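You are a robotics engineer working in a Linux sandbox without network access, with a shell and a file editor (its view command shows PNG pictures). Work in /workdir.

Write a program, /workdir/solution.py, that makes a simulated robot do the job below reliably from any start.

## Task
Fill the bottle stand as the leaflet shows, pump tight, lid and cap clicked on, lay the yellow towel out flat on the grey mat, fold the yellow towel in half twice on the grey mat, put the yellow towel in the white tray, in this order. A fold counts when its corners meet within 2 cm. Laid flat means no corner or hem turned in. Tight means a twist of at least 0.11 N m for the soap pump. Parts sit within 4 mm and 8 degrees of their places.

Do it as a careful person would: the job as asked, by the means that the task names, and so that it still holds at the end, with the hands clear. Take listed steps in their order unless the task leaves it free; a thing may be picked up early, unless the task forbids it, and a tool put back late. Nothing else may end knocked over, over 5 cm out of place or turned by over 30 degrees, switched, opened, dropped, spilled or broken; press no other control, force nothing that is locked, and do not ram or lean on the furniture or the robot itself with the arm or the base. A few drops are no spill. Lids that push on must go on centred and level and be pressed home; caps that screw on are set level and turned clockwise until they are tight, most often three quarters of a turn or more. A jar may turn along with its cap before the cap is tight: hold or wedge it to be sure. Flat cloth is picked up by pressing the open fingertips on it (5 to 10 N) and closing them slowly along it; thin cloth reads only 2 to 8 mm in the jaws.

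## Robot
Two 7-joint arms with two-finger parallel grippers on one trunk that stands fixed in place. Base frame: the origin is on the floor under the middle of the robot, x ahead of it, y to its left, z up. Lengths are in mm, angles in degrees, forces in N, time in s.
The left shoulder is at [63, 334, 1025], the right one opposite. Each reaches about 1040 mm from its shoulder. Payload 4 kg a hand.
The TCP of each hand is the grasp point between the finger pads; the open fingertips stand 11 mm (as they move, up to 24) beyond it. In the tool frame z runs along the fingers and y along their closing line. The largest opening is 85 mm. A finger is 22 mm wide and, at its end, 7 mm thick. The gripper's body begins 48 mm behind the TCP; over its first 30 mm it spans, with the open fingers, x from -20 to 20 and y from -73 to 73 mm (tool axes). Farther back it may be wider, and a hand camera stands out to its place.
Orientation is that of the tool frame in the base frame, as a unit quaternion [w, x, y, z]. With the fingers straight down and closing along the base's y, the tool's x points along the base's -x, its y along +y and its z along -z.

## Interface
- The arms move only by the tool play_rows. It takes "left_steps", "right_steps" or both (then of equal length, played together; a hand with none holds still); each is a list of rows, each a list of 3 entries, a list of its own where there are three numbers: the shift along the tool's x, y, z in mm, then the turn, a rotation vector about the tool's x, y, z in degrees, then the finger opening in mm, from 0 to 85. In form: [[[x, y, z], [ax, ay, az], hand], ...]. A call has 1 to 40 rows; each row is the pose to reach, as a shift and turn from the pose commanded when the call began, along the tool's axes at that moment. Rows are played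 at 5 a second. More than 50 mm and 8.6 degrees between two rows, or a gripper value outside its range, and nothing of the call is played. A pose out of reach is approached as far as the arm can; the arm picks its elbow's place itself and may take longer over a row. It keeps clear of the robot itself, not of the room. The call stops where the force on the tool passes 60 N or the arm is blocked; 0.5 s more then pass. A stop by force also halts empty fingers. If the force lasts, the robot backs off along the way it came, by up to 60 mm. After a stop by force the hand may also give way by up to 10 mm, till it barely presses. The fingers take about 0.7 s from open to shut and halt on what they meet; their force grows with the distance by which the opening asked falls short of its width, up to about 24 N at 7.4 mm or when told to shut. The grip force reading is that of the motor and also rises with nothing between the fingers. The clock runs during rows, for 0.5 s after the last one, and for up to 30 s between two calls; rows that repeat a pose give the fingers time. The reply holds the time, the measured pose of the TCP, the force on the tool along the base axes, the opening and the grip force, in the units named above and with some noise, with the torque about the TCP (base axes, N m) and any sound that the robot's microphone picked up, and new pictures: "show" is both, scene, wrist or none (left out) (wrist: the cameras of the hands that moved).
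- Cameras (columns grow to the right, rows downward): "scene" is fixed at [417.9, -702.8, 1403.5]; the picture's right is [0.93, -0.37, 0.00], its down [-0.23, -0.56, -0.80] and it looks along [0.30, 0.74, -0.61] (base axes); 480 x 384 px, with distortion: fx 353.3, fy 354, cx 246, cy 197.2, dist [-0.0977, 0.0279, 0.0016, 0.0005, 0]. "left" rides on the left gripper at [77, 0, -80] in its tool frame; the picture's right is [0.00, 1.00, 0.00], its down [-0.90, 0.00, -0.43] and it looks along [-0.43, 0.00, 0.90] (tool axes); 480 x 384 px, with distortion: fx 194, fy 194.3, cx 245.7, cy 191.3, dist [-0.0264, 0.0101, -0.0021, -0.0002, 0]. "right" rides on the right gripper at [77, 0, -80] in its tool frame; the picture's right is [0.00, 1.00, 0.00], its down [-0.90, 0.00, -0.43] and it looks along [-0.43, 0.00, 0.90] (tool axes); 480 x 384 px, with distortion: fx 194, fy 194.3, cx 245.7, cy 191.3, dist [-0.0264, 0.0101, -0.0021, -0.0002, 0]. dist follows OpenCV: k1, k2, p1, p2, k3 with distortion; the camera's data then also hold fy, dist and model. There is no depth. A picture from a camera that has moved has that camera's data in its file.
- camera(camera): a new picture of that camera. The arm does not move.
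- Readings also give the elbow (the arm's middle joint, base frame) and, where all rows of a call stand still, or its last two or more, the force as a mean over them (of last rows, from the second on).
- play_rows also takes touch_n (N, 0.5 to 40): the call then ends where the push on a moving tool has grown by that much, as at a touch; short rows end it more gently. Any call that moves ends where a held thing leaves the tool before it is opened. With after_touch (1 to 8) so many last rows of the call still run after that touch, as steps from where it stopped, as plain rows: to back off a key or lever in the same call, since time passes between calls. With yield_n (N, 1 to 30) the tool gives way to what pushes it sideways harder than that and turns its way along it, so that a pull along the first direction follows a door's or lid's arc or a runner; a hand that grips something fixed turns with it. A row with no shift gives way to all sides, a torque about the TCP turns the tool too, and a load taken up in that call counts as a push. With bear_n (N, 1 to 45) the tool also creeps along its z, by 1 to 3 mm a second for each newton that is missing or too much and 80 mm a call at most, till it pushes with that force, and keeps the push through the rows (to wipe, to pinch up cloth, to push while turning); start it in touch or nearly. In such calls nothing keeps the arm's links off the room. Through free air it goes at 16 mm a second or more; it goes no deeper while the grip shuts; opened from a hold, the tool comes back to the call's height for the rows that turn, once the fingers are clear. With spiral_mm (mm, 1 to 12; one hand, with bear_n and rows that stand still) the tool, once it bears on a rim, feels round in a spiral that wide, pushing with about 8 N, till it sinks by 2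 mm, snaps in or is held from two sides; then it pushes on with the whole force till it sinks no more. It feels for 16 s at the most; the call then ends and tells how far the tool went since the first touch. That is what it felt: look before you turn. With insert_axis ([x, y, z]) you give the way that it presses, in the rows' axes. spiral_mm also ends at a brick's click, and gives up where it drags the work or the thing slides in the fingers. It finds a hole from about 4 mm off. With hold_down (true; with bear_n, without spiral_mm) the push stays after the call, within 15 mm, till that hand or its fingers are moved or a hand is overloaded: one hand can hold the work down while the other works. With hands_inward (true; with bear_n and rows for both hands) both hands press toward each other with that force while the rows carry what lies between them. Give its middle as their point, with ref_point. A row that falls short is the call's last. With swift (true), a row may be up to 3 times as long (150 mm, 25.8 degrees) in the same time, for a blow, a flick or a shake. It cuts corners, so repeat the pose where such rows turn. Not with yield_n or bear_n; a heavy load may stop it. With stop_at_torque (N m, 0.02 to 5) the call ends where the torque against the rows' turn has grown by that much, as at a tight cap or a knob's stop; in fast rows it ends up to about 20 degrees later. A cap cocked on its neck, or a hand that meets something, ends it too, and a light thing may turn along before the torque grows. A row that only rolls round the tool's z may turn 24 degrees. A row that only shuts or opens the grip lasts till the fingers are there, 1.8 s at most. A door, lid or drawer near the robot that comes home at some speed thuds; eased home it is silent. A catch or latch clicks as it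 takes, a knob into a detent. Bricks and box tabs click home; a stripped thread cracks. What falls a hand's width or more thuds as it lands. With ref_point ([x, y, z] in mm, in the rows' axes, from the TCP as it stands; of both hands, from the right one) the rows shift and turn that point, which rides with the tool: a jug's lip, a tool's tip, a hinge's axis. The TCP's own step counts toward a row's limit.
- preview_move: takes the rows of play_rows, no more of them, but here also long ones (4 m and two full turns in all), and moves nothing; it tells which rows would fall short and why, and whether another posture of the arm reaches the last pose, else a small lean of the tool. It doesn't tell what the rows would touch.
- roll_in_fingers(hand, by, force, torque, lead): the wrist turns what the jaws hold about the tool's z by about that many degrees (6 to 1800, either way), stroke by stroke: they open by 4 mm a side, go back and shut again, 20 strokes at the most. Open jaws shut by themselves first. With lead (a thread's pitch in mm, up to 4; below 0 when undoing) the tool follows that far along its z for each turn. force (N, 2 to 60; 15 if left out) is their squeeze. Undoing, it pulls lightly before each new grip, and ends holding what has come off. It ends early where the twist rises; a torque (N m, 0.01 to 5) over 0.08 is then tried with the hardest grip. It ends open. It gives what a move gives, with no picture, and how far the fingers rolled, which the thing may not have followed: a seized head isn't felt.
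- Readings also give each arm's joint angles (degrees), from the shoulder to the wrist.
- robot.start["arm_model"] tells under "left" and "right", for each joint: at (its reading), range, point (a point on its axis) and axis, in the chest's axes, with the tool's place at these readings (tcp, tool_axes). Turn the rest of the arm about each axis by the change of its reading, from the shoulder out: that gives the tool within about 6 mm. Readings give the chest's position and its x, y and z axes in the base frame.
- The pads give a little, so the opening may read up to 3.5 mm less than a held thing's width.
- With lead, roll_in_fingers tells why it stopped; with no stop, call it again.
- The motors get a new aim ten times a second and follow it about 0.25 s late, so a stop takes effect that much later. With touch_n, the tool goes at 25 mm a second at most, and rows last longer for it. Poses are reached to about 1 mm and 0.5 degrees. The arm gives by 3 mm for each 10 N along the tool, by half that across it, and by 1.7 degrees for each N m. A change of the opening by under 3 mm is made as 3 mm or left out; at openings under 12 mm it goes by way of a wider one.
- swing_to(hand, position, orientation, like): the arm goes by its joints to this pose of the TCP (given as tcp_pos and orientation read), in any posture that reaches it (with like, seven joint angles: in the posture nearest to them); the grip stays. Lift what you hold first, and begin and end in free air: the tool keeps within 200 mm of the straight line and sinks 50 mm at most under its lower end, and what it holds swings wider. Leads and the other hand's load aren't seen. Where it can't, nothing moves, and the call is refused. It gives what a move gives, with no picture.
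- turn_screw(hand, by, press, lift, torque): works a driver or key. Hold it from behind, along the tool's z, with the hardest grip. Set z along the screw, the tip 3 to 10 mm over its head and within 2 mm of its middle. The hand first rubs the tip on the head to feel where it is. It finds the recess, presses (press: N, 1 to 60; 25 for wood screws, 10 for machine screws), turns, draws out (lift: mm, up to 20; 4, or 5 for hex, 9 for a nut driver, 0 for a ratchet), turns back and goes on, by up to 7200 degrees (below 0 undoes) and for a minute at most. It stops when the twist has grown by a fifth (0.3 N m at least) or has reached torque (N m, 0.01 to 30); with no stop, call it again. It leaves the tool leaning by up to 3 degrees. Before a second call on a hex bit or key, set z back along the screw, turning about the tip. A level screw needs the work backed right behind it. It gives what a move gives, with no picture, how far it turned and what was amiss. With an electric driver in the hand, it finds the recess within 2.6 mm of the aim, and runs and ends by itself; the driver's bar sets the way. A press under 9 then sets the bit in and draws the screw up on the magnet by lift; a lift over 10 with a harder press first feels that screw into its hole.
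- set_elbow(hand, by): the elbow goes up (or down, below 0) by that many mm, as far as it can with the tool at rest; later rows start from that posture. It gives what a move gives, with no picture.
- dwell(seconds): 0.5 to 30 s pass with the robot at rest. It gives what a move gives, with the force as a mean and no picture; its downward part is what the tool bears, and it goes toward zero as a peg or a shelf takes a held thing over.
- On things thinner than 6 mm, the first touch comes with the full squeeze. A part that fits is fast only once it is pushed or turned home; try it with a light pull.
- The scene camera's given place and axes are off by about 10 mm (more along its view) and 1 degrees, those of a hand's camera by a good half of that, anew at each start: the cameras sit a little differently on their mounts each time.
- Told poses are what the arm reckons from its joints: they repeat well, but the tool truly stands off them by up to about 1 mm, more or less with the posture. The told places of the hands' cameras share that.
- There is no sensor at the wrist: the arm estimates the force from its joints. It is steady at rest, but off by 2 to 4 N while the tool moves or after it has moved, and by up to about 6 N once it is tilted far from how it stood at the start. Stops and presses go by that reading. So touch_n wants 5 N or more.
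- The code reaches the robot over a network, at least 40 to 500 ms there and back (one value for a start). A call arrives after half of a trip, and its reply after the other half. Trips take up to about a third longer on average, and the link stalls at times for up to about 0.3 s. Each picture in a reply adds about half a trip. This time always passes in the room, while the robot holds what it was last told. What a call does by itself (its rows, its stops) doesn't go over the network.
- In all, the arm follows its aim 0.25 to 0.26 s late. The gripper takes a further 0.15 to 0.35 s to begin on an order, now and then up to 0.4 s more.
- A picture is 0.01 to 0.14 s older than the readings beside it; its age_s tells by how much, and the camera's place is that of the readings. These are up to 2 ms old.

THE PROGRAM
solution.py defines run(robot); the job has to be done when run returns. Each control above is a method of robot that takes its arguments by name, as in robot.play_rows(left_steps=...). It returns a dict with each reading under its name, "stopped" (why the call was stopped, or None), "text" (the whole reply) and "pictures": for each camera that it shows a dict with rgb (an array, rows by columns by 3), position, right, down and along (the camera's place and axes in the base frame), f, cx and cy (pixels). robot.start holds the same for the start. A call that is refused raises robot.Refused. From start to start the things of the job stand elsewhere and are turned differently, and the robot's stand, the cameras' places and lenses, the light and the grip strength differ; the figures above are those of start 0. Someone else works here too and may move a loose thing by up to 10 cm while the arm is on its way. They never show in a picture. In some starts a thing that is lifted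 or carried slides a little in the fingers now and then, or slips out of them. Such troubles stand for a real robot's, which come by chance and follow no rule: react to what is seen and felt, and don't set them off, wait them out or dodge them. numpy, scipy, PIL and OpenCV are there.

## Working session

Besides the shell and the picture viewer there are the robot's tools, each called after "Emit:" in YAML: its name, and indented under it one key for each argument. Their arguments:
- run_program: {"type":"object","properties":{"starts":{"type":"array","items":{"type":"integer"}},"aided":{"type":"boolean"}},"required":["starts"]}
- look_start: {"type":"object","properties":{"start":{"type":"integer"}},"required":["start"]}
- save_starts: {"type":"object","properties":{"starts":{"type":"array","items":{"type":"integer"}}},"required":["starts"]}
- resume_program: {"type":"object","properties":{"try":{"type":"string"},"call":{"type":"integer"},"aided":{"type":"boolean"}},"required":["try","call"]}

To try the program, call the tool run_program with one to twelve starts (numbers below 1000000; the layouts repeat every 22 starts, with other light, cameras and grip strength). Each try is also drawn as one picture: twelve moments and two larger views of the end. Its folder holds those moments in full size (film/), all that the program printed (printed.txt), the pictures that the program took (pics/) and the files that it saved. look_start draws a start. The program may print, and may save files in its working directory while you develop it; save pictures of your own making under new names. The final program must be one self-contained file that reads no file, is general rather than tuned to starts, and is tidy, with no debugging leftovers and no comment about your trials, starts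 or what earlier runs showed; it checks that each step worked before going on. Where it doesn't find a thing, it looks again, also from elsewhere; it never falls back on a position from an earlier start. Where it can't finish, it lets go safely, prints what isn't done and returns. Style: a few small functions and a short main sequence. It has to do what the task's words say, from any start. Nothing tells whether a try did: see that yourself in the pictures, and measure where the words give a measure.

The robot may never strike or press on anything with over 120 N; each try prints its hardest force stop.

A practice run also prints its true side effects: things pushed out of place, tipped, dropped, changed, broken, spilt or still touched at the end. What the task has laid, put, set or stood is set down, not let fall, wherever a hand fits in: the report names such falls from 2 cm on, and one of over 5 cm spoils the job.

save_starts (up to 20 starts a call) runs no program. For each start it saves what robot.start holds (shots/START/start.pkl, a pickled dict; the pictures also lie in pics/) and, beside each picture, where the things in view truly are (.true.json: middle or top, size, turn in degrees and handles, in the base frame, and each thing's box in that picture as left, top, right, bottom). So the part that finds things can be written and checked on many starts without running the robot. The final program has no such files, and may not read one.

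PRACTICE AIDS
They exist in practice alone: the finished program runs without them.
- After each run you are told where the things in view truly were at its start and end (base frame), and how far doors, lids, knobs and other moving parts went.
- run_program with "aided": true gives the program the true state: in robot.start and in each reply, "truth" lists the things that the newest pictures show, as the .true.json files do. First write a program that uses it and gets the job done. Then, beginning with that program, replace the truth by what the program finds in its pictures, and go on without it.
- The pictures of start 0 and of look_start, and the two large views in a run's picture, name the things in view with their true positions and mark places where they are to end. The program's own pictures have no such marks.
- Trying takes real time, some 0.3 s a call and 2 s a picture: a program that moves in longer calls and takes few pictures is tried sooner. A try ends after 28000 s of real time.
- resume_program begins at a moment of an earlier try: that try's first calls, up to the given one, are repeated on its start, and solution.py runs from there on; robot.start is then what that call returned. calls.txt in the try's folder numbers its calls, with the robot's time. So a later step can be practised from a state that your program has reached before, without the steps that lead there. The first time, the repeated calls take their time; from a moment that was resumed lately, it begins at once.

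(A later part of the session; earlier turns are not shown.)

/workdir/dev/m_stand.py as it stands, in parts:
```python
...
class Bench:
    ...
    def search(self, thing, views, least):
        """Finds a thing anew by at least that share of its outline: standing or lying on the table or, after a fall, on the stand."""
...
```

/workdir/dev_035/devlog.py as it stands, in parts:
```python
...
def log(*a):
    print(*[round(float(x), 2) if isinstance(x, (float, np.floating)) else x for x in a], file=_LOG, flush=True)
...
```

```bash
cd /workdir; sed -n 165,262p runs/036_start104/log.txt | cut -c1-250 | grep -v "camera {"; echo ......; sed -n 312,366p runs/036_start104/log.txt | cut -c1-330
```

```text
#117 t=246.6 rt=461 play_rows {'swift': True} | l n=7 p=[707.2, 470.1, 919.8] w=85.2 gf=0.0 F=[-1.5, 0.9, -0.7] Tz=-0.11 q=[17, 70, 62, 35, -18, 91, -89]
CONFIRM soap bottle 0.81 [-0.3 -0.2  0. ] [ 0.  -0.   0.1]
TRUTH inspect soap bottle err [0.5 0.2 0.1] yaw -0.48 true [646.0, 610.0, 791.0] -53.0 0
PLAN soap bottle 0.78 direct 0.78 now 0.80 seat 0.78 bottle stand 0 pick [79.1 58.6 17.4] [ 14.   10.3 -98.5] put [98.5 -0.2 17.4] [ 17.4  -0.  -98.5]
#119 t=249.7 rt=467 play_rows {'swift': True} | l n=8 p=[639.6, 606.0, 873.3] w=85.2 gf=0.0 F=[0.4, -0.6, -0.6] Tz=-0.05 q=[-28, 47, -7, 69, 9, 55, -17]
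UNMOVED soap bottle 0.68 [-1.  -0.5  0. ]
#121 t=251.4 rt=470 play_rows {} | l n=5 p=[640.8, 605.8, 849.7] w=68.5 gf=0.1 F=[-0.1, -0.7, 0.7] Tz=0.12 q=[-28, 49, -6, 70, 9, 52, -18]
#122 t=252.2 rt=471 play_rows {} | l n=1 p=[640.9, 605.7, 850.1] w=68.5 gf=0.0 F=[-1.1, -0.4, 0.1] Tz=0.09 q=[-28, 49, -6, 70, 9, 52, -17]
#123 t=254.4 rt=474 play_rows {'touch_n': 8.0} | l n=8 p=[645.4, 610.4, 813.9] w=68.5 gf=0.1 F=[-0.1, -0.8, 0.1] Tz=0.12 q=[-28, 52, -6, 70, 9, 48, -17]
#124 t=256.2 rt=478 play_rows {} | l n=1 p=[645.5, 610.3, 814.4] w=52.1 gf=43.0 F=[-0.4, -0.8, 2.5] Tz=0.12 q=[-28, 52, -6, 70, 9, 48, -17]
GRIP soap bottle 52.1 43.0 [-0.4 -0.8  2.5] [-0.   0.8  0.1]
#125 t=259.4 rt=486 play_rows {} | l n=13 p=[759.2, 493.7, 856.3] w=52.7 gf=43.8 F=[-2.8, 15.6, 0.5] Tz=-0.37 q=[-18, 60, -14, 46, 14, 65, 7]
SLIDE soap bottle 0.21 [-0.  -0.  -2.7]
TRUTH held soap bottle err [ 8.8 -7.  27.1] yaw 0.2 true [751.0, 502.0, 806.0] -90.0 12
UNMOVED bottle stand 0.06 [-4.5  0.   0. ]
TROUBLE the bottle stand has moved
#127 t=261.3 rt=493 play_rows {} | l n=5 p=[759.3, 493.6, 856.4] w=52.7 gf=44.1 F=[-2.7, 15.5, 0.3] Tz=-0.36 q=[-18, 60, -14, 46, 14, 65, 7]
#128 t=263.0 rt=498 play_rows {} | l n=30 p=[752.3, 451.6, 892.3] w=0.0 gf=22.5 F=[-1.4, -0.3, 0.8] Tz=-0.02 q=[-16, 56, -15, 48, 12, 68, 6] >> stopped in row 4 (left hand): the held thing left the tool; the commanded pose is now the measured one
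#129 t=265.2 rt=501 play_rows {'swift': True} | l n=7 p=[528.4, 428.2, 1012.6] w=85.2 gf=0.1 F=[-0.7, -1.1, 0.0] Tz=-0.09 q=[-24, 16, -15, 96, 5, 54, -4]
#131 t=268.2 rt=507 play_rows {'swift': True} | l n=8 p=[591.0, 272.0, 919.1] w=85.2 gf=0.1 F=[-1.4, -0.7, -1.5] Tz=-0.21 q=[54, 46, 47, 88, 8, 55, -92]
#133 t=272.4 rt=515 play_rows {'swift': True} | l n=12 p=[523.7, 596.8, 920.7] w=85.2 gf=0.1 F=[-0.5, -0.7, 1.7] Tz=0.0 q=[-86, 73, -89, 85, 43, 66, 54]
CONFIRM bottle stand 0.12 [10.7 -3.6  0. ] [ 0.  -0.   0.1]
SEARCH soap bottle 0.50 None [80.4 59.5  0. ] [ -0.  -0. 100.]
CONFIRM dosing cap 0.89 [ 0.1 -0.1  0. ] [-0. -0.  1.]
CONFIRM vented lid 0.81 [0.1 0.  0. ] [ 0.   0.  -1.3]
CONFIRM soap pump 0.91 [-0.   0.2  0.2] [ 0.5  0.5 -0. ]
CONFIRM pump holder 0.61 [ 0.3 -0.   0. ] [-0.  -0.  18.1]
#135 t=282.5 rt=537 play_rows {'swift': True} | l n=9 p=[565.8, 571.5, 941.9] w=85.2 gf=0.0 F=[0.6, 0.4, 0.3] Tz=-0.01 q=[-33, 30, -12, 88, 8, 49, -6]
#137 t=284.7 rt=542 play_rows {'swift': True} | l n=7 p=[556.0, 299.3, 942.5] w=85.2 gf=0.0 F=[-0.8, -1.2, -0.2] Tz=0.11 q=[-11, 24, -20, 100, 12, 44, -10]
#139 t=286.6 rt=546 play_rows {'swift': True} | l n=6 p=[647.9, 438.8, 949.7] w=85.2 gf=0.1 F=[-0.3, 0.7, -1.1] Tz=0.0 q=[-19, 39, -15, 71, 11, 64, -7]
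CONFIRM bottle stand 0.49 [-0.1 -0.1  0. ] [ 0.  -0.   0.1]
SEARCH soap bottle 0.78 [754.2 563.1 763.2] [  5.6 -33.6 -94. ] [  0.3 -94.2  33.6]
CONFIRM dosing cap 0.89 [0.1 0.  0. ] [-0.   0.   1.1]
CONFIRM vented lid 0.75 [-0.1  0.1  0. ] [ 0.   0.  -0.7]
CONFIRM soap pump 0.88 [ 0.1 -0.2 -0.4] [ 0.5  0.7 -0.1]
CONFIRM pump holder 0.64 [-0.2 -0.   0. ] [-0. -0. 10.]
#141 t=293.6 rt=562 play_rows {'swift': True} | l n=8 p=[707.4, 635.1, 919.9] w=85.2 gf=0.1 F=[-0.3, -1.7, 1.2] Tz=0.06 q=[-48, 72, -57, 27, 22, 86, 78]
#143 t=297.3 rt=569 play_rows {'swift': True} | l n=8 p=[619.4, 451.9, 920.0] w=85.2 gf=0.0 F=[-2.5, -0.7, 1.4] Tz=0.01 q=[-18, 28, -6, 126, -4, -23, 6]
#145 t=298.5 rt=572 play_rows {} | l n=2 p=[619.2, 451.3, 984.6] w=85.2 gf=0.0 F=[-1.9, -0.7, -1.1] Tz=-0.12 q=[-17, 19, -5, 121, -5, -10, 7]
#146 t=304.3 rt=581 swing_to {'hand': 'left', 'position': [775.17, 318.55, 984.62], 'orientation': [-0.16, 0.76, 0.59, 0.23], 'like': [14.76, 61.88, 0.0, 24.01, 0.0, 91.94, -89.17]} | l n=0 p=[775.5, 318.5, 984.4] w=85.2 gf=0.0 F=[-1.7, 0.3, -2.0] Tz
#147 t=306.4 rt=584 play_rows {'swift': True} | l n=4 p=[775.0, 318.2, 919.4] w=85.2 gf=0.0 F=[-1.3, -0.1, -2.0] Tz=-0.18 q=[18, 65, 18, 29, 16, 85, -87]
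CONFIRM soap bottle 0.86 [-0.6 -0.2  0.4] [-0.5  2.5 -1.1]
TRUTH inspect soap bottle err [ 0.6 -0.4  0.3] yaw 0.14 true [753.0, 515.0, 781.0] -90.0 70
PLAN soap bottle 0.52 direct -1.00 now 0.80 seat 0.04 None 0 pick [-0.7 76.8 64.1] [  0.4  64.1 -76.8] put [  0.   86.6 -50. ] [ -0.  -50.  -86.6]
#149 t=308.9 rt=589 play_rows {'swift': True} | l n=6 p=[752.5, 473.3, 850.0] w=85.2 gf=0.1 F=[-2.0, -0.8, -2.6] Tz=-0.12 q=[10, 69, 22, 39, 20, 76, -98]
UNMOVED soap bottle 0.94 [ 0.1  0.1 -0. ]
#151 t=311.5 rt=594 play_rows {} | l n=6 p=[754.1, 470.4, 821.5] w=68.5 gf=0.0 F=[-2.7, -0.4, 0.1] Tz=-0.26 q=[11, 71, 22, 39, 20, 74, -100]
#152 t=312.3 rt=595 play_rows {} | l n=1 p=[754.2, 471.8, 819.8] w=68.5 gf=0.1 F=[-0.8, -0.9, -1.3] Tz=-0.05 q=[11, 72, 22, 38, 20, 75, -99]
#153 t=314.5 rt=598 play_rows {'touch_n': 8.0} | l n=8 p=[753.2, 495.1, 792.2] w=68.5 gf=0.0 F=[-2.2, -0.7, -0.5] Tz=-0.15 q=[9, 74, 22, 39, 20, 71, -99]
#154 t=316.3 rt=602 play_rows {} | l n=1 p=[753.1, 495.1, 792.2] w=52.1 gf=43.8 F=[-2.3, -1.3, -0.5] Tz=-0.22 q=[9, 74, 22, 39, 20, 71, -99]
GRIP soap bottle 52.1 43.8 [-2.3 -1.3 -0.5] [-0.5  0.3  0. ]
#155 t=323.0 rt=619 play_rows {} | l n=30 p=[628.3, 69.8, 833.1] w=52.1 gf=43.8 F=[0.2, 0.0, 0.4] Tz=-0.01 q=[2, 53, -17, 75, -21, 49, -88]
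#156 t=324.7 rt=623 play_rows {'touch_n': 6.0} | l n=5 p=[628.5, 70.9, 818.4] w=52.1 gf=43.3 F=[0.5, 0.5, 0.7] Tz=0.04 q=[2, 54, -17, 76, -21, 48, -87] >> stopped in row 5 (left hand): the force on the tool changed by as much as was asked; the comman
#157 t=325.9 rt=625 play_rows {} | l n=1 p=[628.6, 70.8, 818.5] w=68.5 gf=0.1 F=[1.0, 0.1, 1.7] Tz=0.02 q=[2, 54, -17, 76, -21, 48, -87]
#158 t=328.0 rt=628 play_rows {} | l n=8 p=[629.0, 88.7, 924.4] w=68.5 gf=0.0 F=[0.3, -1.2, 0.2] Tz=-0.03 q=[1, 45, -16, 71, -21, 61, -91]
#159 t=332.6 rt=635 play_rows {'swift': True} | l n=16 p=[716.0, 201.1, 920.7] w=85.2 gf=0.0 F=[-0.2, -0.8, 2.4] Tz=0.13 q=[-14, 73, -58, 27, 16, 94, 93]
#161 t=337.3 rt=643 play_rows {'swift': True} | l n=11 p=[481.5, 129.4, 921.1] w=85.2 gf=0.1 F=[-1.2, -0.9, 1.2] Tz=0.0 q=[88, 28, 62, 127, -8, 8, -34]
#163 t=340.6 rt=648 play_rows {'swift': True} | l n=7 p=[582.2, -85.4, 921.6] w=85.2 gf=0.2 F=[-3.0, -0.7, -0.2] Tz=-0.26 q=[68, 72, 66, 32, -22, 93, -88]
CONFIRM soap bottle 0.92 [ 1.7 -0.2  0. ] [ 0.   0.  -0.5]
TRUTH inspect soap bottle err [ 0.4 -0.4  0.1] yaw -0.54 true [629.0, 68.0, 795.0] -90.0 0
PLAN soap bottle 0.78 direct 0.78 now 0.80 seat 0.78 bottle stand 0 pick [98.5 -0.9 17.4] [ 17.4  -0.2 -98.5] put [98.5  0.2 17.4] [ 17.4   0.  -98.5]
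#165 t=343.3 rt=654 play_rows {'swift': True} | l n=7 p=[622.4, 67.7, 877.0] w=85.2 gf=0.1 F=[-0.4, -0.2, 0.4] Tz=0.0 q=[32, 44, 10, 74, -4, 53, -23]
UNMOVED soap bottle 0.00 [0. 0. 0.]
TROUBLE the soap bottle has moved
#167 t=344.2 rt=657 play_rows {} | l n=1 p=[622.4, 67.7, 877.1] w=85.2 gf=0.0 F=[-0.4, -0.2, 0.2] Tz=0.0 q=[32, 44, 10, 74, -4, 53, -23]
#168 t=346.4 rt=661 play_rows {} | l n=8 p=[615.7, 67.8, 932.4] w=85.2 gf=0.1 F=[-0.3, 0.0, -1.7] Tz=-0.08 q=[33, 40, 11, 71, -4, 60, -23]
#169 t=348.6 rt=665 play_rows {'swift': True} | l n=8 p=[537.5, 402.8, 1013.6] w=85.2 gf=0.1 F=[-0.5, -0.8, -0.5] Tz=-0.03 q=[3, 16, 15, 96, -6, 55, 6]
#171 t=351.3 rt=670 play_rows {'swift': True} | l n=8 p=[591.5, 242.4, 920.0] w=85.2 gf=0.1 F=[-0.1, -1.0, -1.3] Tz=-0.06 q=[66, 59, 74, 88, -22, 58, -67]
#173 t=355.6 rt=677 play_rows {'swift': True} | l n=12 p=[542.5, 569.9, 921.2] w=85.2 gf=0.0 F=[-0.1, -0.7, 2.2] Tz=-0.04 q=[-80, 60, -69, 84, 20, 58, 71]
CONFIRM bottle stand 0.61 [0.3 0.4 0. ] [ 0.  0. -0.]
SEARCH soap bottle 0.63 [630.6 150.8 743.6] [100.    0.8  -0. ] [  0.  -0. 100.]
CONFIRM dosing cap 0.90 [0.1 0.  0. ] [-0.   0.  -0.4]
CONFIRM vented lid 0.80 [ 0.2 -0.3  0. ] [ 0.   0.  -0.9]
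CONFIRM soap pump 0.91 [0.1 0.1 0.5] [-0.7 -0.8  0.1]
CONFIRM pump holder 0.65 [0.1 0.  0. ] [ 0.  -0.  -0.3]
#175 t=359.1 rt=684 play_rows {'swift': True} | l n=8 p=[674.1, 296.2, 921.2] w=85.2 gf=0.0 F=[0.5, -0.7, 1.7] Tz=-0.24 q=[-24, 74, -68, 30, 26, 102, 101]
#177 t=363.8 rt=692 play_rows {'swift': True} | l n=12 p=[477.4, 194.1, 920.2] w=85.2 gf=0.0 F=[-1.2, 0.0, -0.2] Tz=-0.02 q=[86, 27, 66, 132, 0, 6, -42]
......
#212 t=436.1 rt=816 play_rows {'swift': True} | l n=12 p=[501.7, 329.5, 920.5] w=85.2 gf=0.0 F=[-1.7, -0.1, 0.7] Tz=-0.05 q=[63, 25, 64, 127, -13, 16, -26]
#213 t=None rt=817 camera {'camera': 'left'}
#214 t=439.4 rt=821 play_rows {'swift': True} | l n=8 p=[671.6, 181.5, 919.4] w=85.2 gf=0.0 F=[-1.1, -0.6, -1.2] Tz=-0.26 q=[40, 71, 68, 31, -30, 102, -99]
#215 t=None rt=823 camera {'camera': 'left'}
CONFIRM soap pump 0.88 [-0.4 -0.5  0. ] [ 0.8  0.6 -0.2]
TRUTH inspect soap pump err [ 0.5 -0.8  2. ] yaw 179.73 true [649.0, 333.0, 759.0] 47.0 97
PLAN soap pump 0.39 direct 0.39 now 0.80 seat 0.15 pump holder 0 pick [68.2 73.1  4.2] [  2.9   3.1 -99.9] put [ -9.2 -14.7  98.5] [52.1 83.6 17.4]
#216 t=443.5 rt=831 play_rows {'swift': True} | l n=8 p=[674.0, 345.3, 811.0] w=85.2 gf=0.0 F=[-0.4, -1.6, 1.0] Tz=0.12 q=[7, 53, 16, 68, -13, 59, -38]
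#217 t=None rt=832 camera {'camera': 'left'}
UNMOVED soap pump 0.67 [ 0.6  0.4 -0. ]
#218 t=445.1 rt=834 play_rows {} | l n=4 p=[673.7, 345.0, 810.6] w=47.1 gf=0.0 F=[-1.1, 0.7, -0.8] Tz=0.07 q=[7, 53, 16, 68, -13, 58, -38]
#219 t=445.9 rt=835 play_rows {} | l n=1 p=[673.8, 345.0, 810.7] w=47.1 gf=0.2 F=[-1.2, 0.7, -0.8] Tz=0.06 q=[7, 53, 16, 68, -13, 58, -38]
#220 t=448.0 rt=838 play_rows {'touch_n': 8.0} | l n=8 p=[674.6, 345.4, 773.5] w=47.1 gf=0.0 F=[-1.1, -1.3, 2.2] Tz=0.05 q=[7, 56, 16, 70, -14, 54, -37]
#221 t=449.7 rt=841 play_rows {} | l n=1 p=[675.1, 345.9, 773.5] w=30.7 gf=43.2 F=[-0.2, -0.2, 0.1] Tz=-0.03 q=[7, 56, 16, 70, -14, 54, -37]
GRIP soap pump 30.7 43.2 [-0.2 -0.2  0.1] [ 0.2 -0.2 -1.1]
#222 t=455.6 rt=856 play_rows {} | l n=25 p=[647.7, 395.2, 943.5] w=30.7 gf=43.6 F=[-5.0, -2.0, -1.7] Tz=-0.9 q=[68, 107, 87, 101, 5, 26, -110]
#223 t=None rt=857 camera {'camera': 'left'}
SLIDE soap pump 0.49 [ 0.  -0.   1.8]
TRUTH held soap pump err [-1.5 -2.6 -0.2] yaw 2.85 true [650.0, 416.0, 918.0] -123.0 2
#224 t=456.8 rt=860 play_rows {} | l n=2 p=[647.7, 396.5, 935.5] w=30.7 gf=43.8 F=[-4.6, -2.9, 0.2] Tz=-0.62 q=[68, 108, 87, 100, 4, 27, -111]
#225 t=457.6 rt=861 play_rows {} | l n=1 p=[647.3, 395.5, 935.6] w=30.7 gf=44.1 F=[-4.4, -2.5, 0.4] Tz=-0.65 q=[68, 108, 87, 100, 4, 26, -111]
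#226 t=458.9 rt=864 play_rows {'touch_n': 6.0} | l n=22 p=[647.4, 395.3, 928.2] w=30.7 gf=43.8 F=[-5.7, -2.8, 1.1] Tz=-0.85 q=[68, 109, 86, 100, 4, 27, -111] >> stopped in row 4 (left hand): the force on the tool changed by as much as was asked; the commanded pose now lies on the row's line, as far along as the tool got
INSERT soap pump [ 0.1 -0.6 93.3] [ 0.1 -0.1 -0.2] [-5.7 -2.8  1.1]
#227 t=460.3 rt=868 play_rows {'bear_n': 8, 'insert_axis': [-0.98, 0.0, -0.18]} | l n=4 p=[646.9, 394.9, 927.9] w=30.7 gf=43.8 F=[-4.9, -3.9, 8.3] Tz=-0.78 q=[68, 110, 87, 99, 4, 28, -112]
PRESS soap pump [-0.3 -1.  93.1] [-4.9 -3.9  8.3]
#228 t=None rt=869 camera {'camera': 'left'}
SLIDE soap pump 0.54 [ 0.  -0.  -0.4]
TRUTH held soap pump err [-1.9 -2.6  1.2] yaw 2.71 true [650.0, 416.0, 903.0] -123.0 3
#229 t=461.5 rt=872 play_rows {} | l n=2 p=[649.4, 396.9, 931.9] w=30.7 gf=43.5 F=[-3.8, -3.1, -1.4] Tz=-0.8 q=[67, 108, 86, 99, 4, 27, -110]
#230 t=462.2 rt=874 play_rows {} | l n=1 p=[648.5, 397.8, 936.3] w=30.7 gf=43.8 F=[-4.6, -2.0, -1.0] Tz=-0.99 q=[68, 108, 87, 100, 4, 26, -110]
#231 t=463.6 rt=877 play_rows {'touch_n': 6.0} | l n=22 p=[648.7, 397.1, 927.9] w=30.7 gf=43.4 F=[-3.8, -2.0, 1.9] Tz=-0.78 q=[68, 110, 87, 100, 4, 27, -111] >> stopped in row 4 (left hand): the force on the tool changed by as much as was asked; the commanded pose now lies on the row's line, as far along as the tool got
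INSERT soap pump [ 1.4  1.2 92.7] [ 0.2 -0.2 -0.4] [-3.8 -2.   1.9]
#232 t=464.9 rt=881 play_rows {'bear_n': 8, 'insert_axis': [-0.98, 0.0, -0.18]} | l n=4 p=[648.4, 397.3, 927.8] w=30.7 gf=44.3 F=[-3.9, -2.5, 6.8] Tz=-0.75 q=[68, 110, 87, 99, 4, 27, -111]
PRESS soap pump [ 1.1  1.4 92.6] [-3.9 -2.5  6.8]
#233 t=465.9 rt=884 play_rows {} | l n=2 p=[647.5, 398.6, 932.9] w=30.7 gf=43.7 F=[-4.0, -2.6, -0.4] Tz=-0.81 q=[68, 108, 86, 100, 4, 26, -110]
#234 t=466.7 rt=886 play_rows {} | l n=1 p=[648.0, 397.0, 935.5] w=30.7 gf=44.0 F=[-5.1, -2.0, -1.5] Tz=-1.0 q=[68, 108, 87, 100, 4, 26, -110]
#235 t=468.0 rt=888 play_rows {'touch_n': 6.0} | l n=22 p=[648.2, 396.7, 928.3] w=30.7 gf=44.0 F=[-4.5, -2.2, 0.1] Tz=-0.75 q=[68, 109, 87, 100, 3, 27, -111] >> stopped in row 4 (left hand): the force on the tool changed by as much as was asked; the commanded pose now lies on the row's line, as far along as the tool got
INSERT soap pump [ 0.8  0.8 93. ] [ 0.  -0.  -0.1] [-4.5 -2.2  0.1]
#236 t=469.4 rt=892 play_rows {'bear_n': 8, 'insert_axis': [-0.98, 0.0, -0.17]} | l n=4 p=[647.7, 396.5, 928.0] w=30.7 gf=44.4 F=[-5.1, -3.9, 7.8] Tz=-0.73 q=[68, 110, 87, 99, 3, 27, -111]
PRESS soap pump [ 0.4  0.6 92.8] [-5.1 -3.9  7.8]
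#237 t=470.3 rt=894 play_rows {} | l n=2 p=[645.2, 398.1, 932.0] w=30.7 gf=43.8 F=[-4.0, -2.4, -1.2] Tz=-0.82 q=[68, 108, 87, 100, 4, 27, -110]
#238 t=471.1 rt=895 play_rows {} | l n=1 p=[646.1, 397.1, 936.8] w=30.7 gf=44.4 F=[-3.7, -2.1, -1.8] Tz=-0.87 q=[68, 108, 87, 100, 4, 26, -110]
#239 t=472.5 rt=899 play_rows {'touch_n': 6.0} | l n=22 p=[646.1, 396.3, 928.3] w=30.7 gf=43.6 F=[-4.4, -1.8, 0.2] Tz=-0.83 q=[68, 109, 86, 100, 3, 27, -110] >> stopped in row 4 (left hand): the force on the tool changed by as much as was asked; the commanded pose now lies on the row's line, as far along as the tool got
INSERT soap pump [-1.2  0.3 92.9] [-0.5 -0.2 -0.1] [-4.4 -1.8  0.2]
#240 t=473.8 rt=902 play_rows {'bear_n': 8, 'insert_axis': [-0.99, -0.0, -0.17]} | l n=4 p=[645.8, 396.0, 928.1] w=30.7 gf=43.8 F=[-6.7, -3.8, 8.3] Tz=-0.89 q=[68, 109, 87, 100, 3, 27, -111]
PRESS soap pump [-1.5  0.1 92.9] [-6.7 -3.8  8.3]
#241 t=474.8 rt=904 play_rows {} | l n=2 p=[646.5, 396.3, 932.3] w=30.7 gf=43.4 F=[-6.1, -2.7, -1.4] Tz=-1.03 q=[68, 108, 87, 100, 3, 26, -110]
#242 t=475.6 rt=906 play_rows {} | l n=1 p=[644.8, 393.7, 936.4] w=30.7 gf=44.1 F=[-5.5, -1.6, -1.4] Tz=-1.0 q=[68, 108, 87, 100, 4, 26, -109]
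#243 t=480.6 rt=918 play_rows {'touch_n': 6.0} | l n=22 p=[642.5, 395.4, 847.0] w=30.7 gf=43.6 F=[-3.4, -3.7, -8.4] Tz=-0.71 q=[68, 118, 83, 93, -2, 34, -116] >> the left wrist leant on something, up to 68 N hardest press of base, trunk or arm so far: 67 N stops so far: 1 stopped in row 22 (left hand): the arm was blocked (hand 
TROUBLE a move stopped: stopped in row 22 (left hand): the arm was blocked (hand on something outside); the commanded pose is now the measured one
#244 t=482.1 rt=922 play_rows {} | l n=5 p=[642.6, 395.5, 848.7] w=30.7 gf=43.2 F=[-2.8, -2.8, 0.8] Tz=-0.84 q=[68, 118, 83, 93, -2, 35, -116] >> the left wrist leant on something, up to 16 N hardest press of base, trunk or arm so far: 67 N stops so far: 1
#245 t=488.9 rt=939 play_rows {} | l n=30 p=[631.1, 113.3, 792.1] w=30.7 gf=44.2 F=[-0.3, -0.1, 0.0] Tz=-0.02 q=[34, 56, 27, 69, -24, 59, -53] >> the left wrist leant on something, up to 7 N hardest press of base, trunk or arm so far: 67 N stops so far: 1
#246 t=490.5 rt=943 play_rows {'touch_n': 6.0} | l n=5 p=[631.1, 113.5, 777.7] w=30.7 gf=43.5 F=[-0.5, -1.3, 1.0] Tz=0.01 q=[34, 57, 26, 70, -24, 58, -53] >> hardest press of base, trunk or arm so far: 67 N stops so far: 1 stopped in row 5 (left hand): the force on the tool changed by as much as was asked; the commanded pose now
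#247 t=491.7 rt=945 play_rows {} | l n=1 p=[631.1, 113.5, 777.6] w=46.8 gf=0.0 F=[-0.3, -1.3, 0.6] Tz=0.01 q=[34, 57, 26, 70, -24, 58, -53] >> hardest press of base, trunk or arm so far: 67 N stops so far: 1
#248 t=493.8 rt=948 play_rows {} | l n=8 p=[630.2, 112.0, 924.5] w=46.8 gf=0.1 F=[-0.6, -0.6, 0.0] Tz=0.04 q=[34, 47, 29, 60, -20, 76, -56] >> hardest press of base, trunk or arm so far: 67 N stops so far: 1
```

View /workdir/runs/036_start104/film.png

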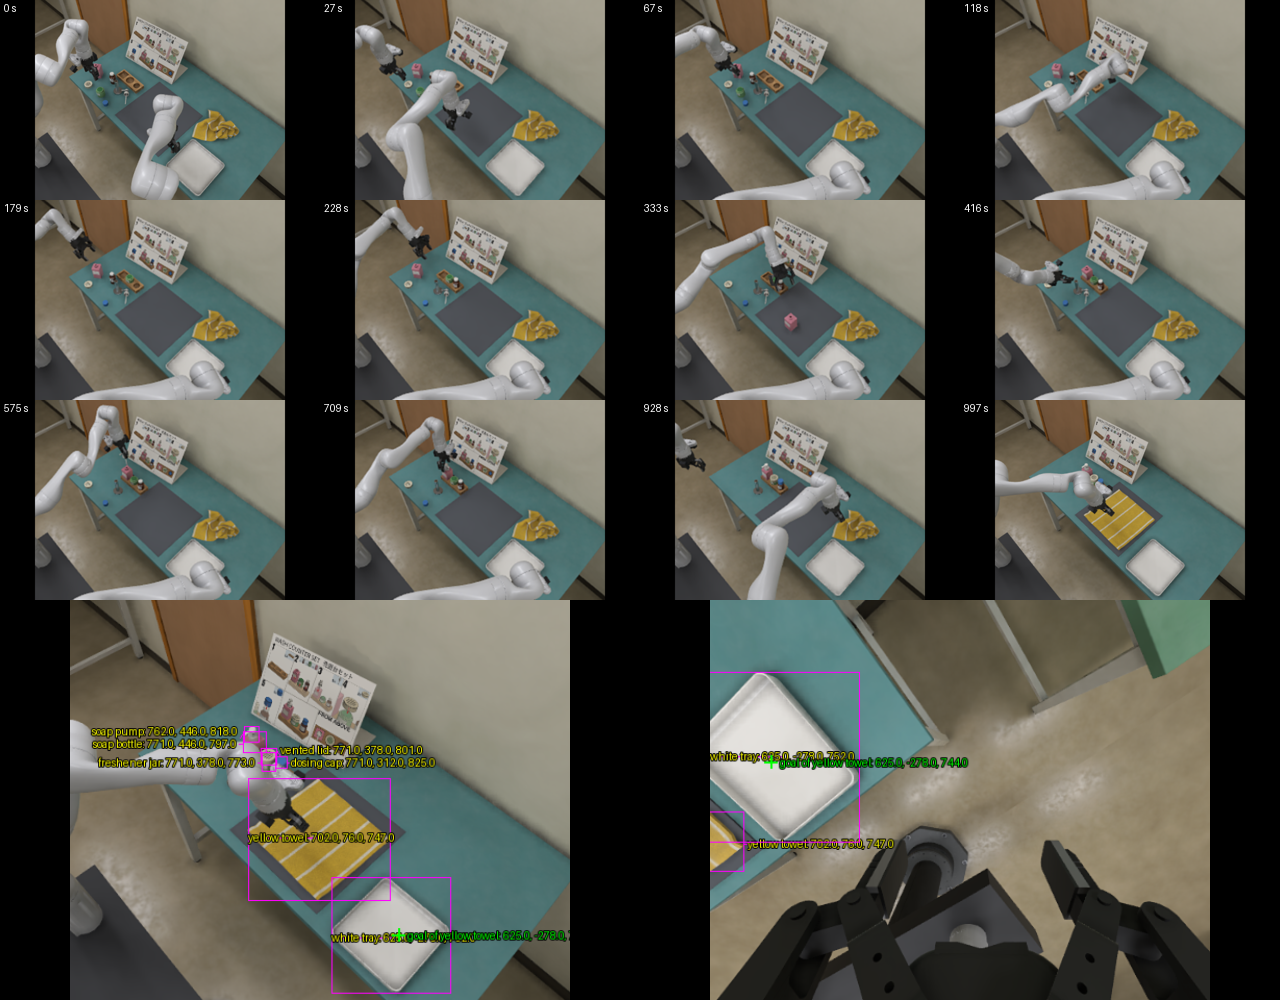

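```bash
cd /workdir; cat > /tmp/trays.py <<'E'
import glob,re,json,numpy as np
seen={}
for f in sorted(glob.glob('runs/03[0-9]_start*/log.txt')):
    s=int(re.search(r'start(\d+)',f).group(1))
    t=[l for l in open(f) if l.startswith('TRAY')]
    if t: seen.setdefault(s%22,t[0].strip()[:110])
for k in sorted(seen): print(k,seen[k])
E
python3 /tmp/trays.py; echo; grep -h "TRUTH held" runs/0[12][0-9]_start*/log.txt runs/036*/log.txt | python3 -c "
import sys,re
for l in sys.stdin:
    m=re.search(r'held (.*) err \[(.*?)\]',l)
    if m:
        e=[float(x) for x in m.group(2).split()]
        if abs(e[2])>4: print(l.strip()[:120])
"; grep -h "^SLIDE" runs/0[12][0-9]_start*/log.txt runs/036*/log.txt | python3 -c "
import sys,re
n=0
for l in sys.stdin:
    n+=1
    e=[float(x) for x in re.search(r'\[(.*?)\]',l).group(1).split()]
    if abs(e[2])>3: print(l.strip())
print(n)"
```

```text
0 TRAY 384 [ 631.6 -280.1  739.8] 2.9 ([632.0, -280.0, 752.0], -87.0)
3 TRAY 35 [ 637.1 -268.6  739.9] 86.22 ([637.0, -268.0, 752.0], -94.0)
5 TRAY 35 [ 625.9 -435.1  739.4] -0.68 ([626.0, -435.0, 752.0], -91.0)
8 TRAY 35 [ 636.1 -281.6  739.4] 2.09 ([637.0, -283.0, 752.0], -88.0)
10 TRAY 35 [ 644.1 -244.3  739.2] 0.03 ([645.0, -245.0, 752.0], -90.0)
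12 TRAY 336 [ 635.4 -244.7  739.6] 3.92 ([637.0, -245.0, 752.0], -86.0)
13 TRAY 35 [ 634.1 -249.   740. ] 3.41 ([634.0, -249.0, 752.0], -87.0)
14 TRAY 351 [ 635.6 -261.5  739.3] 1.61 ([636.0, -261.0, 752.0], -89.0)
15 TRAY 358 [ 647.2 -245.7  739.5] -0.17 ([645.0, -245.0, 752.0], -90.0)
16 TRAY 35 [ 625.1 -277.8  739.6] 1.15 ([625.0, -278.0, 752.0], -89.0)
17 TRAY 359 [ 635.6 -280.4  739.3] 86.77 ([636.0, -281.0, 752.0], -93.0)
18 TRAY 21 [ 182.1 -720.2  740. ] 42.48 ([182.0, -719.0, 752.0], -138.0)
19 TRAY 326 [ 625.7 -236.5  738.9] 2.69 ([626.0, -237.0, 752.0], -87.0)
20 TRAY 343 [ 639.6 -233.2  740.1] 0.61 ([640.0, -234.0, 752.0], -89.0)
21 TRAY 21 [ 198.4 -708.   739.8] 42.83 ([197.0, -708.0, 752.0], -137.0)

TRUTH held freshener jar err [0.3 0.  5.2] yaw -0.45 true [761.0, 409.0, 802.0] -90.0 0
TRUTH held soap pump err [-0.5 -2.5 15.5] yaw 7.94 true [660.0, 458.0, 901.0] 142.0 5
TRUTH held soap pump err [-0.7 -2.2 15.5] yaw 8.08 true [663.0, 458.0, 829.0] 142.0 4
TRUTH held vented lid err [-0.1 -2.  -5.5] yaw -1.09 true [758.0, 411.0, 829.0] 91.0 1
TRUTH held soap bottle err [ 8.8 -7.  27.1] yaw 0.2 true [751.0, 502.0, 806.0] -90.0 12
TRUTH held soap pump err [-0.5  0.9 -5.9] yaw -1.05 true [750.0, 477.0, 929.0] -89.0 4
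TRUTH held soap bottle err [ 1.7 -0.3  6.1] yaw 0.1 true [806.0, -268.0, 824.0] -135.0 3
TRUTH held vented lid err [ 0.3 -2.7 -9.1] yaw -178.16 true [760.0, 412.0, 832.0] 88.0 2
SLIDE gargle bottle 0.03 [0.  0.  3.9]
SLIDE soap bottle 0.52 [-0.  -0.   3.2]
SLIDE soap pump 0.03 [-0.  -0.   8.3]
SLIDE soap bottle 0.55 [-0. -0.  4.]
SLIDE soap bottle 0.61 [ 0.   0.  -3.9]
SLIDE soap bottle 0.41 [-0.   0.   3.2]
SLIDE soap pump 0.10 [-0. -0.  5.]
SLIDE soap pump 0.09 [-0.   0.  -6.9]
SLIDE vented lid 1.00 [0.  0.  3.2]
SLIDE soap bottle 0.18 [-0.   0.  -3.5]
SLIDE vented lid 0.13 [ 0.   0.  -8.9]
SLIDE soap pump 0.14 [ 0.   0.  -7.1]
SLIDE soap pump 0.50 [-0.  -0.   3.9]
SLIDE soap pump 0.63 [-0.  -0.   6.5]
SLIDE vented lid 0.49 [ 0.  -0.   4.7]
SLIDE freshener jar 0.13 [ 0.  -0.  -3.6]
SLIDE freshener jar 0.16 [ 0.  -0.  -3.5]
SLIDE soap bottle 0.23 [ -0.    0.  -23.2]
SLIDE vented lid 0.16 [ 0.  0. -5.]
SLIDE soap pump 0.33 [-0.  -0.  -3.2]
SLIDE soap pump 0.11 [-0.   0.  -6.8]
SLIDE soap pump 0.30 [  0.   0. -10.]
162
```

```bash
cd /workdir; grep -n "PLAN fold" runs/036_start106/log.txt | cut -c1-200; n=$(grep -n "PLAN fold" runs/036_start106/log.txt | sed -n 2p | cut -d: -f1); sed -n "$n,+16p" runs/036_start106/log.txt | cut -c1-280; echo; for s in 100 102 103; do n=$(grep -n "PLAN fold" runs/036_start$s/log.txt | sed -n 2p | cut -d: -f1); sed -n "$n,+12p" runs/036_start$s/log.txt | grep -v swift | cut -c1-240; echo; done
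```

```text
666:PLAN fold 0.17 -133.32 [('left', -43, 8, 0, 27), ('right', -45, 0, 0, 0)]
693:PLAN fold 0.37 135.16 [('right', -135, 8, 30, 0)]
PLAN fold 0.37 135.16 [('right', -135, 8, 30, 0)]
#489 t=952.3 rt=1712 play_rows {'swift': True} | r n=17 p=[532.0, -644.8, 819.3] w=56.8 gf=0.0 F=[0.0, -0.3, 1.7] Tz=0.02 q=[124, -60, 136, 68, 36, 74, -122]
#490 t=953.6 rt=1714 play_rows {} | r n=3 p=[530.2, -643.8, 780.9] w=56.8 gf=0.1 F=[0.6, 0.4, 2.6] Tz=0.09 q=[124, -62, 138, 70, 36, 69, -122]
#491 t=957.5 rt=1725 play_rows {'bear_n': 8, 'insert_axis': [0.0, -0.13, 0.99]} | r n=16 p=[520.1, -633.8, 771.9] w=4.8 gf=6.0 F=[1.1, -0.9, 8.2] Tz=0.0 q=[132, -78, 138, 36, 32, 103, -110]
SHUT 6.94 29.74 4.8
#492 t=958.7 rt=1729 play_rows {} | r n=3 p=[519.5, -632.5, 784.0] w=4.5 gf=5.8 F=[-0.4, 1.7, 1.6] Tz=-0.02 q=[132, -77, 138, 36, 32, 104, -111]
PINCH {'right': 4.5}
#493 t=960.3 rt=1734 play_rows {} | r n=5 p=[519.2, -632.5, 790.8] w=28.5 gf=0.1 F=[-1.1, 0.5, 1.9] Tz=-0.11 q=[132, -76, 138, 36, 32, 104, -111]
#494 t=961.7 rt=1738 play_rows {} | r n=4 p=[519.8, -631.8, 861.0] w=28.5 gf=0.1 F=[-0.4, 0.0, 1.2] Tz=-0.12 q=[133, -72, 136, 32, 31, 112, -111]
TROUBLE the fingers missed a layer of the towel
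#495 t=965.7 rt=1743 play_rows {'swift': True} | r n=10 p=[374.6, -447.4, 973.4] w=85.2 gf=0.1 F=[1.5, -0.6, -0.2] Tz=-0.05 q=[114, 3, 128, 127, 16, 41, -51]
#496 t=None rt=1744 camera {'camera': 'right'}
#497 t=969.4 rt=1748 play_rows {'swift': True} | r n=7 p=[323.5, -540.6, 974.1] w=85.2 gf=0.0 F=[1.8, -0.6, -0.1] Tz=-0.04 q=[108, 0, 166, 126, -23, 45, 69]
#498 t=None rt=1749 camera {'camera': 'right'}
SEEN 498 0.5 0.51 [[285, -497], [491, -699], [479, -689], [273, -489]] [(0.93, 155), (0.84, 1), (0.69, 4), (0.55, 156)]
PLAN lay 4.0 0.29 [[274.0, -491.0], [490.0, -701.0]] [('left', -89, False, [313.0, -486.0, 776.0]), ('right', 46, True, [482.0, -664.0, 775.0])]
#499 t=974.5 rt=1756 play_rows {'swift': True} | r n=6 p=[332.3, -627.5, 1034.0] w=85.2 gf=0.2 F=[0.2, 0.5, 1.0] Tz=-0.03 q=[111, -7, 160, 103, 3, 60, 2]

PLAN fold 0.29 -88.87 [('left', 2, 9, 30, 26)]
#401 t=865.0 rt=1788 play_rows {} | l n=3 p=[773.5, 211.6, 781.8] w=57.3 gf=0.1 F=[0.1, -0.9, 0.8] Tz=0.18 q=[5, 69, -4, 37, -3, 69, -7]
#402 t=868.9 rt=1802 play_rows {'bear_n': 8, 'insert_axis': [-0.07, -0.13, 0.99]} | l n=16 p=[775.7, 198.4, 769.9] w=7.1 gf=13.7 F=[1.0, 4.2, 6.7] Tz=0.18 q=[-7, 73, -18, 41, -15, 64, 6]
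SHUT 5.06 29.73 7.1
#403 t=870.1 rt=1807 play_rows {} | l n=3 p=[773.1, 195.6, 779.7] w=7.1 gf=14.6 F=[-0.5, -0.4, -1.9] Tz=0.25 q=[-7, 72, -17, 41, -15, 64, 5]
PINCH {'left': 7.1}
#404 t=873.7 rt=1822 play_rows {} | l n=14 p=[768.7, -55.2, 800.7] w=6.9 gf=13.9 F=[-0.2, -0.3, 0.5] Tz=-0.34 q=[38, 70, 11, 36, 9, 55, -44]
HELD {'left': (6.9, [-0.2, -0.3, 0.5])}
#405 t=875.9 rt=1830 play_rows {} | l n=5 p=[768.5, -55.4, 800.4] w=28.1 gf=0.1 F=[-0.2, -0.3, 0.6] Tz=-0.3 q=[38, 70, 11, 36, 9, 55, -44]
#406 t=877.5 rt=1835 play_rows {} | l n=4 p=[769.0, -100.4, 871.1] w=28.1 gf=0.1 F=[-0.8, -1.0, 2.1] Tz=-0.18 q=[40, 70, 11, 26, 9, 62, -46]

PLAN fold 0.3 -85.54 [('left', 4, 8, 30, 24)]
#450 t=951.5 rt=2087 play_rows {} | l n=3 p=[767.9, 229.2, 781.6] w=56.8 gf=0.0 F=[1.1, -0.8, 1.3] Tz=-0.08 q=[4, 72, -5, 30, -3, 77, -9]
#451 t=955.3 rt=2102 play_rows {'bear_n': 8, 'insert_axis': [0.0, -0.13, 0.99]} | l n=16 p=[770.6, 216.1, 769.1] w=7.7 gf=12.2 F=[0.1, 2.8, 6.8] Tz=-0.15 q=[-8, 75, -17, 36, -14, 70, 4]
SHUT 4.58 30.16 7.7
#452 t=956.5 rt=2109 play_rows {} | l n=3 p=[768.6, 213.4, 778.7] w=7.7 gf=12.2 F=[0.0, -1.1, -0.8] Tz=-0.16 q=[-8, 74, -17, 36, -14, 71, 3]
PINCH {'left': 7.7}
#453 t=959.8 rt=2130 play_rows {} | l n=13 p=[778.4, -30.8, 799.4] w=7.2 gf=10.4 F=[0.7, -0.5, -0.7] Tz=-0.02 q=[34, 71, 9, 33, 8, 58, -44]
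HELD {'left': (7.2, [0.7, -0.5, -0.7])}
#454 t=961.8 rt=2139 play_rows {} | l n=5 p=[778.6, -31.0, 799.3] w=28.5 gf=0.0 F=[1.1, -0.8, -0.9] Tz=0.05 q=[34, 71, 9, 33, 8, 58, -44]
#455 t=963.4 rt=2145 play_rows {} | l n=4 p=[781.9, -74.8, 869.9] w=28.5 gf=0.1 F=[1.6, -1.0, -1.2] Tz=-0.12 q=[38, 68, 10, 30, 8, 59, -47]

PLAN fold 0.21 98.52 [('right', 6, 18, 30, 47)]
#407 t=858.2 rt=1621 play_rows {} | r n=3 p=[798.2, -25.6, 782.6] w=57.4 gf=0.1 F=[0.1, 0.7, -0.1] Tz=-0.1 q=[21, 72, 0, 31, -4, 59, -12]
#408 t=862.0 rt=1634 play_rows {'bear_n': 8, 'insert_axis': [-0.27, 0.14, 0.95]} | r n=16 p=[797.7, -12.6, 771.7] w=6.8 gf=18.5 F=[-0.5, -1.6, 7.2] Tz=-0.11 q=[9, 74, -16, 39, -16, 50, 2]
SHUT 7.72 -29.56 6.8
#409 t=863.2 rt=1639 play_rows {} | r n=3 p=[794.7, -9.9, 780.1] w=6.8 gf=19.1 F=[0.0, 0.5, -1.4] Tz=-0.11 q=[9, 73, -16, 39, -16, 51, 1]
PINCH {'right': 6.8}
#410 t=867.1 rt=1659 play_rows {} | r n=13 p=[747.1, 229.5, 796.9] w=6.5 gf=18.5 F=[-0.9, 2.7, -0.6] Tz=-0.11 q=[55, 76, 27, 38, 10, 33, -60]
HELD {'right': (6.5, [-0.9, 2.7, -0.6])}
#411 t=869.5 rt=1668 play_rows {} | r n=5 p=[746.5, 230.4, 798.7] w=27.6 gf=0.0 F=[0.7, 2.3, -1.1] Tz=-0.22 q=[56, 76, 27, 38, 10, 33, -60]
#412 t=871.0 rt=1673 play_rows {} | r n=4 p=[740.4, 275.0, 868.4] w=27.6 gf=0.1 F=[-1.1, 1.8, -2.1] Tz=0.07 q=[57, 76, 29, 28, 10, 41, -62]
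```

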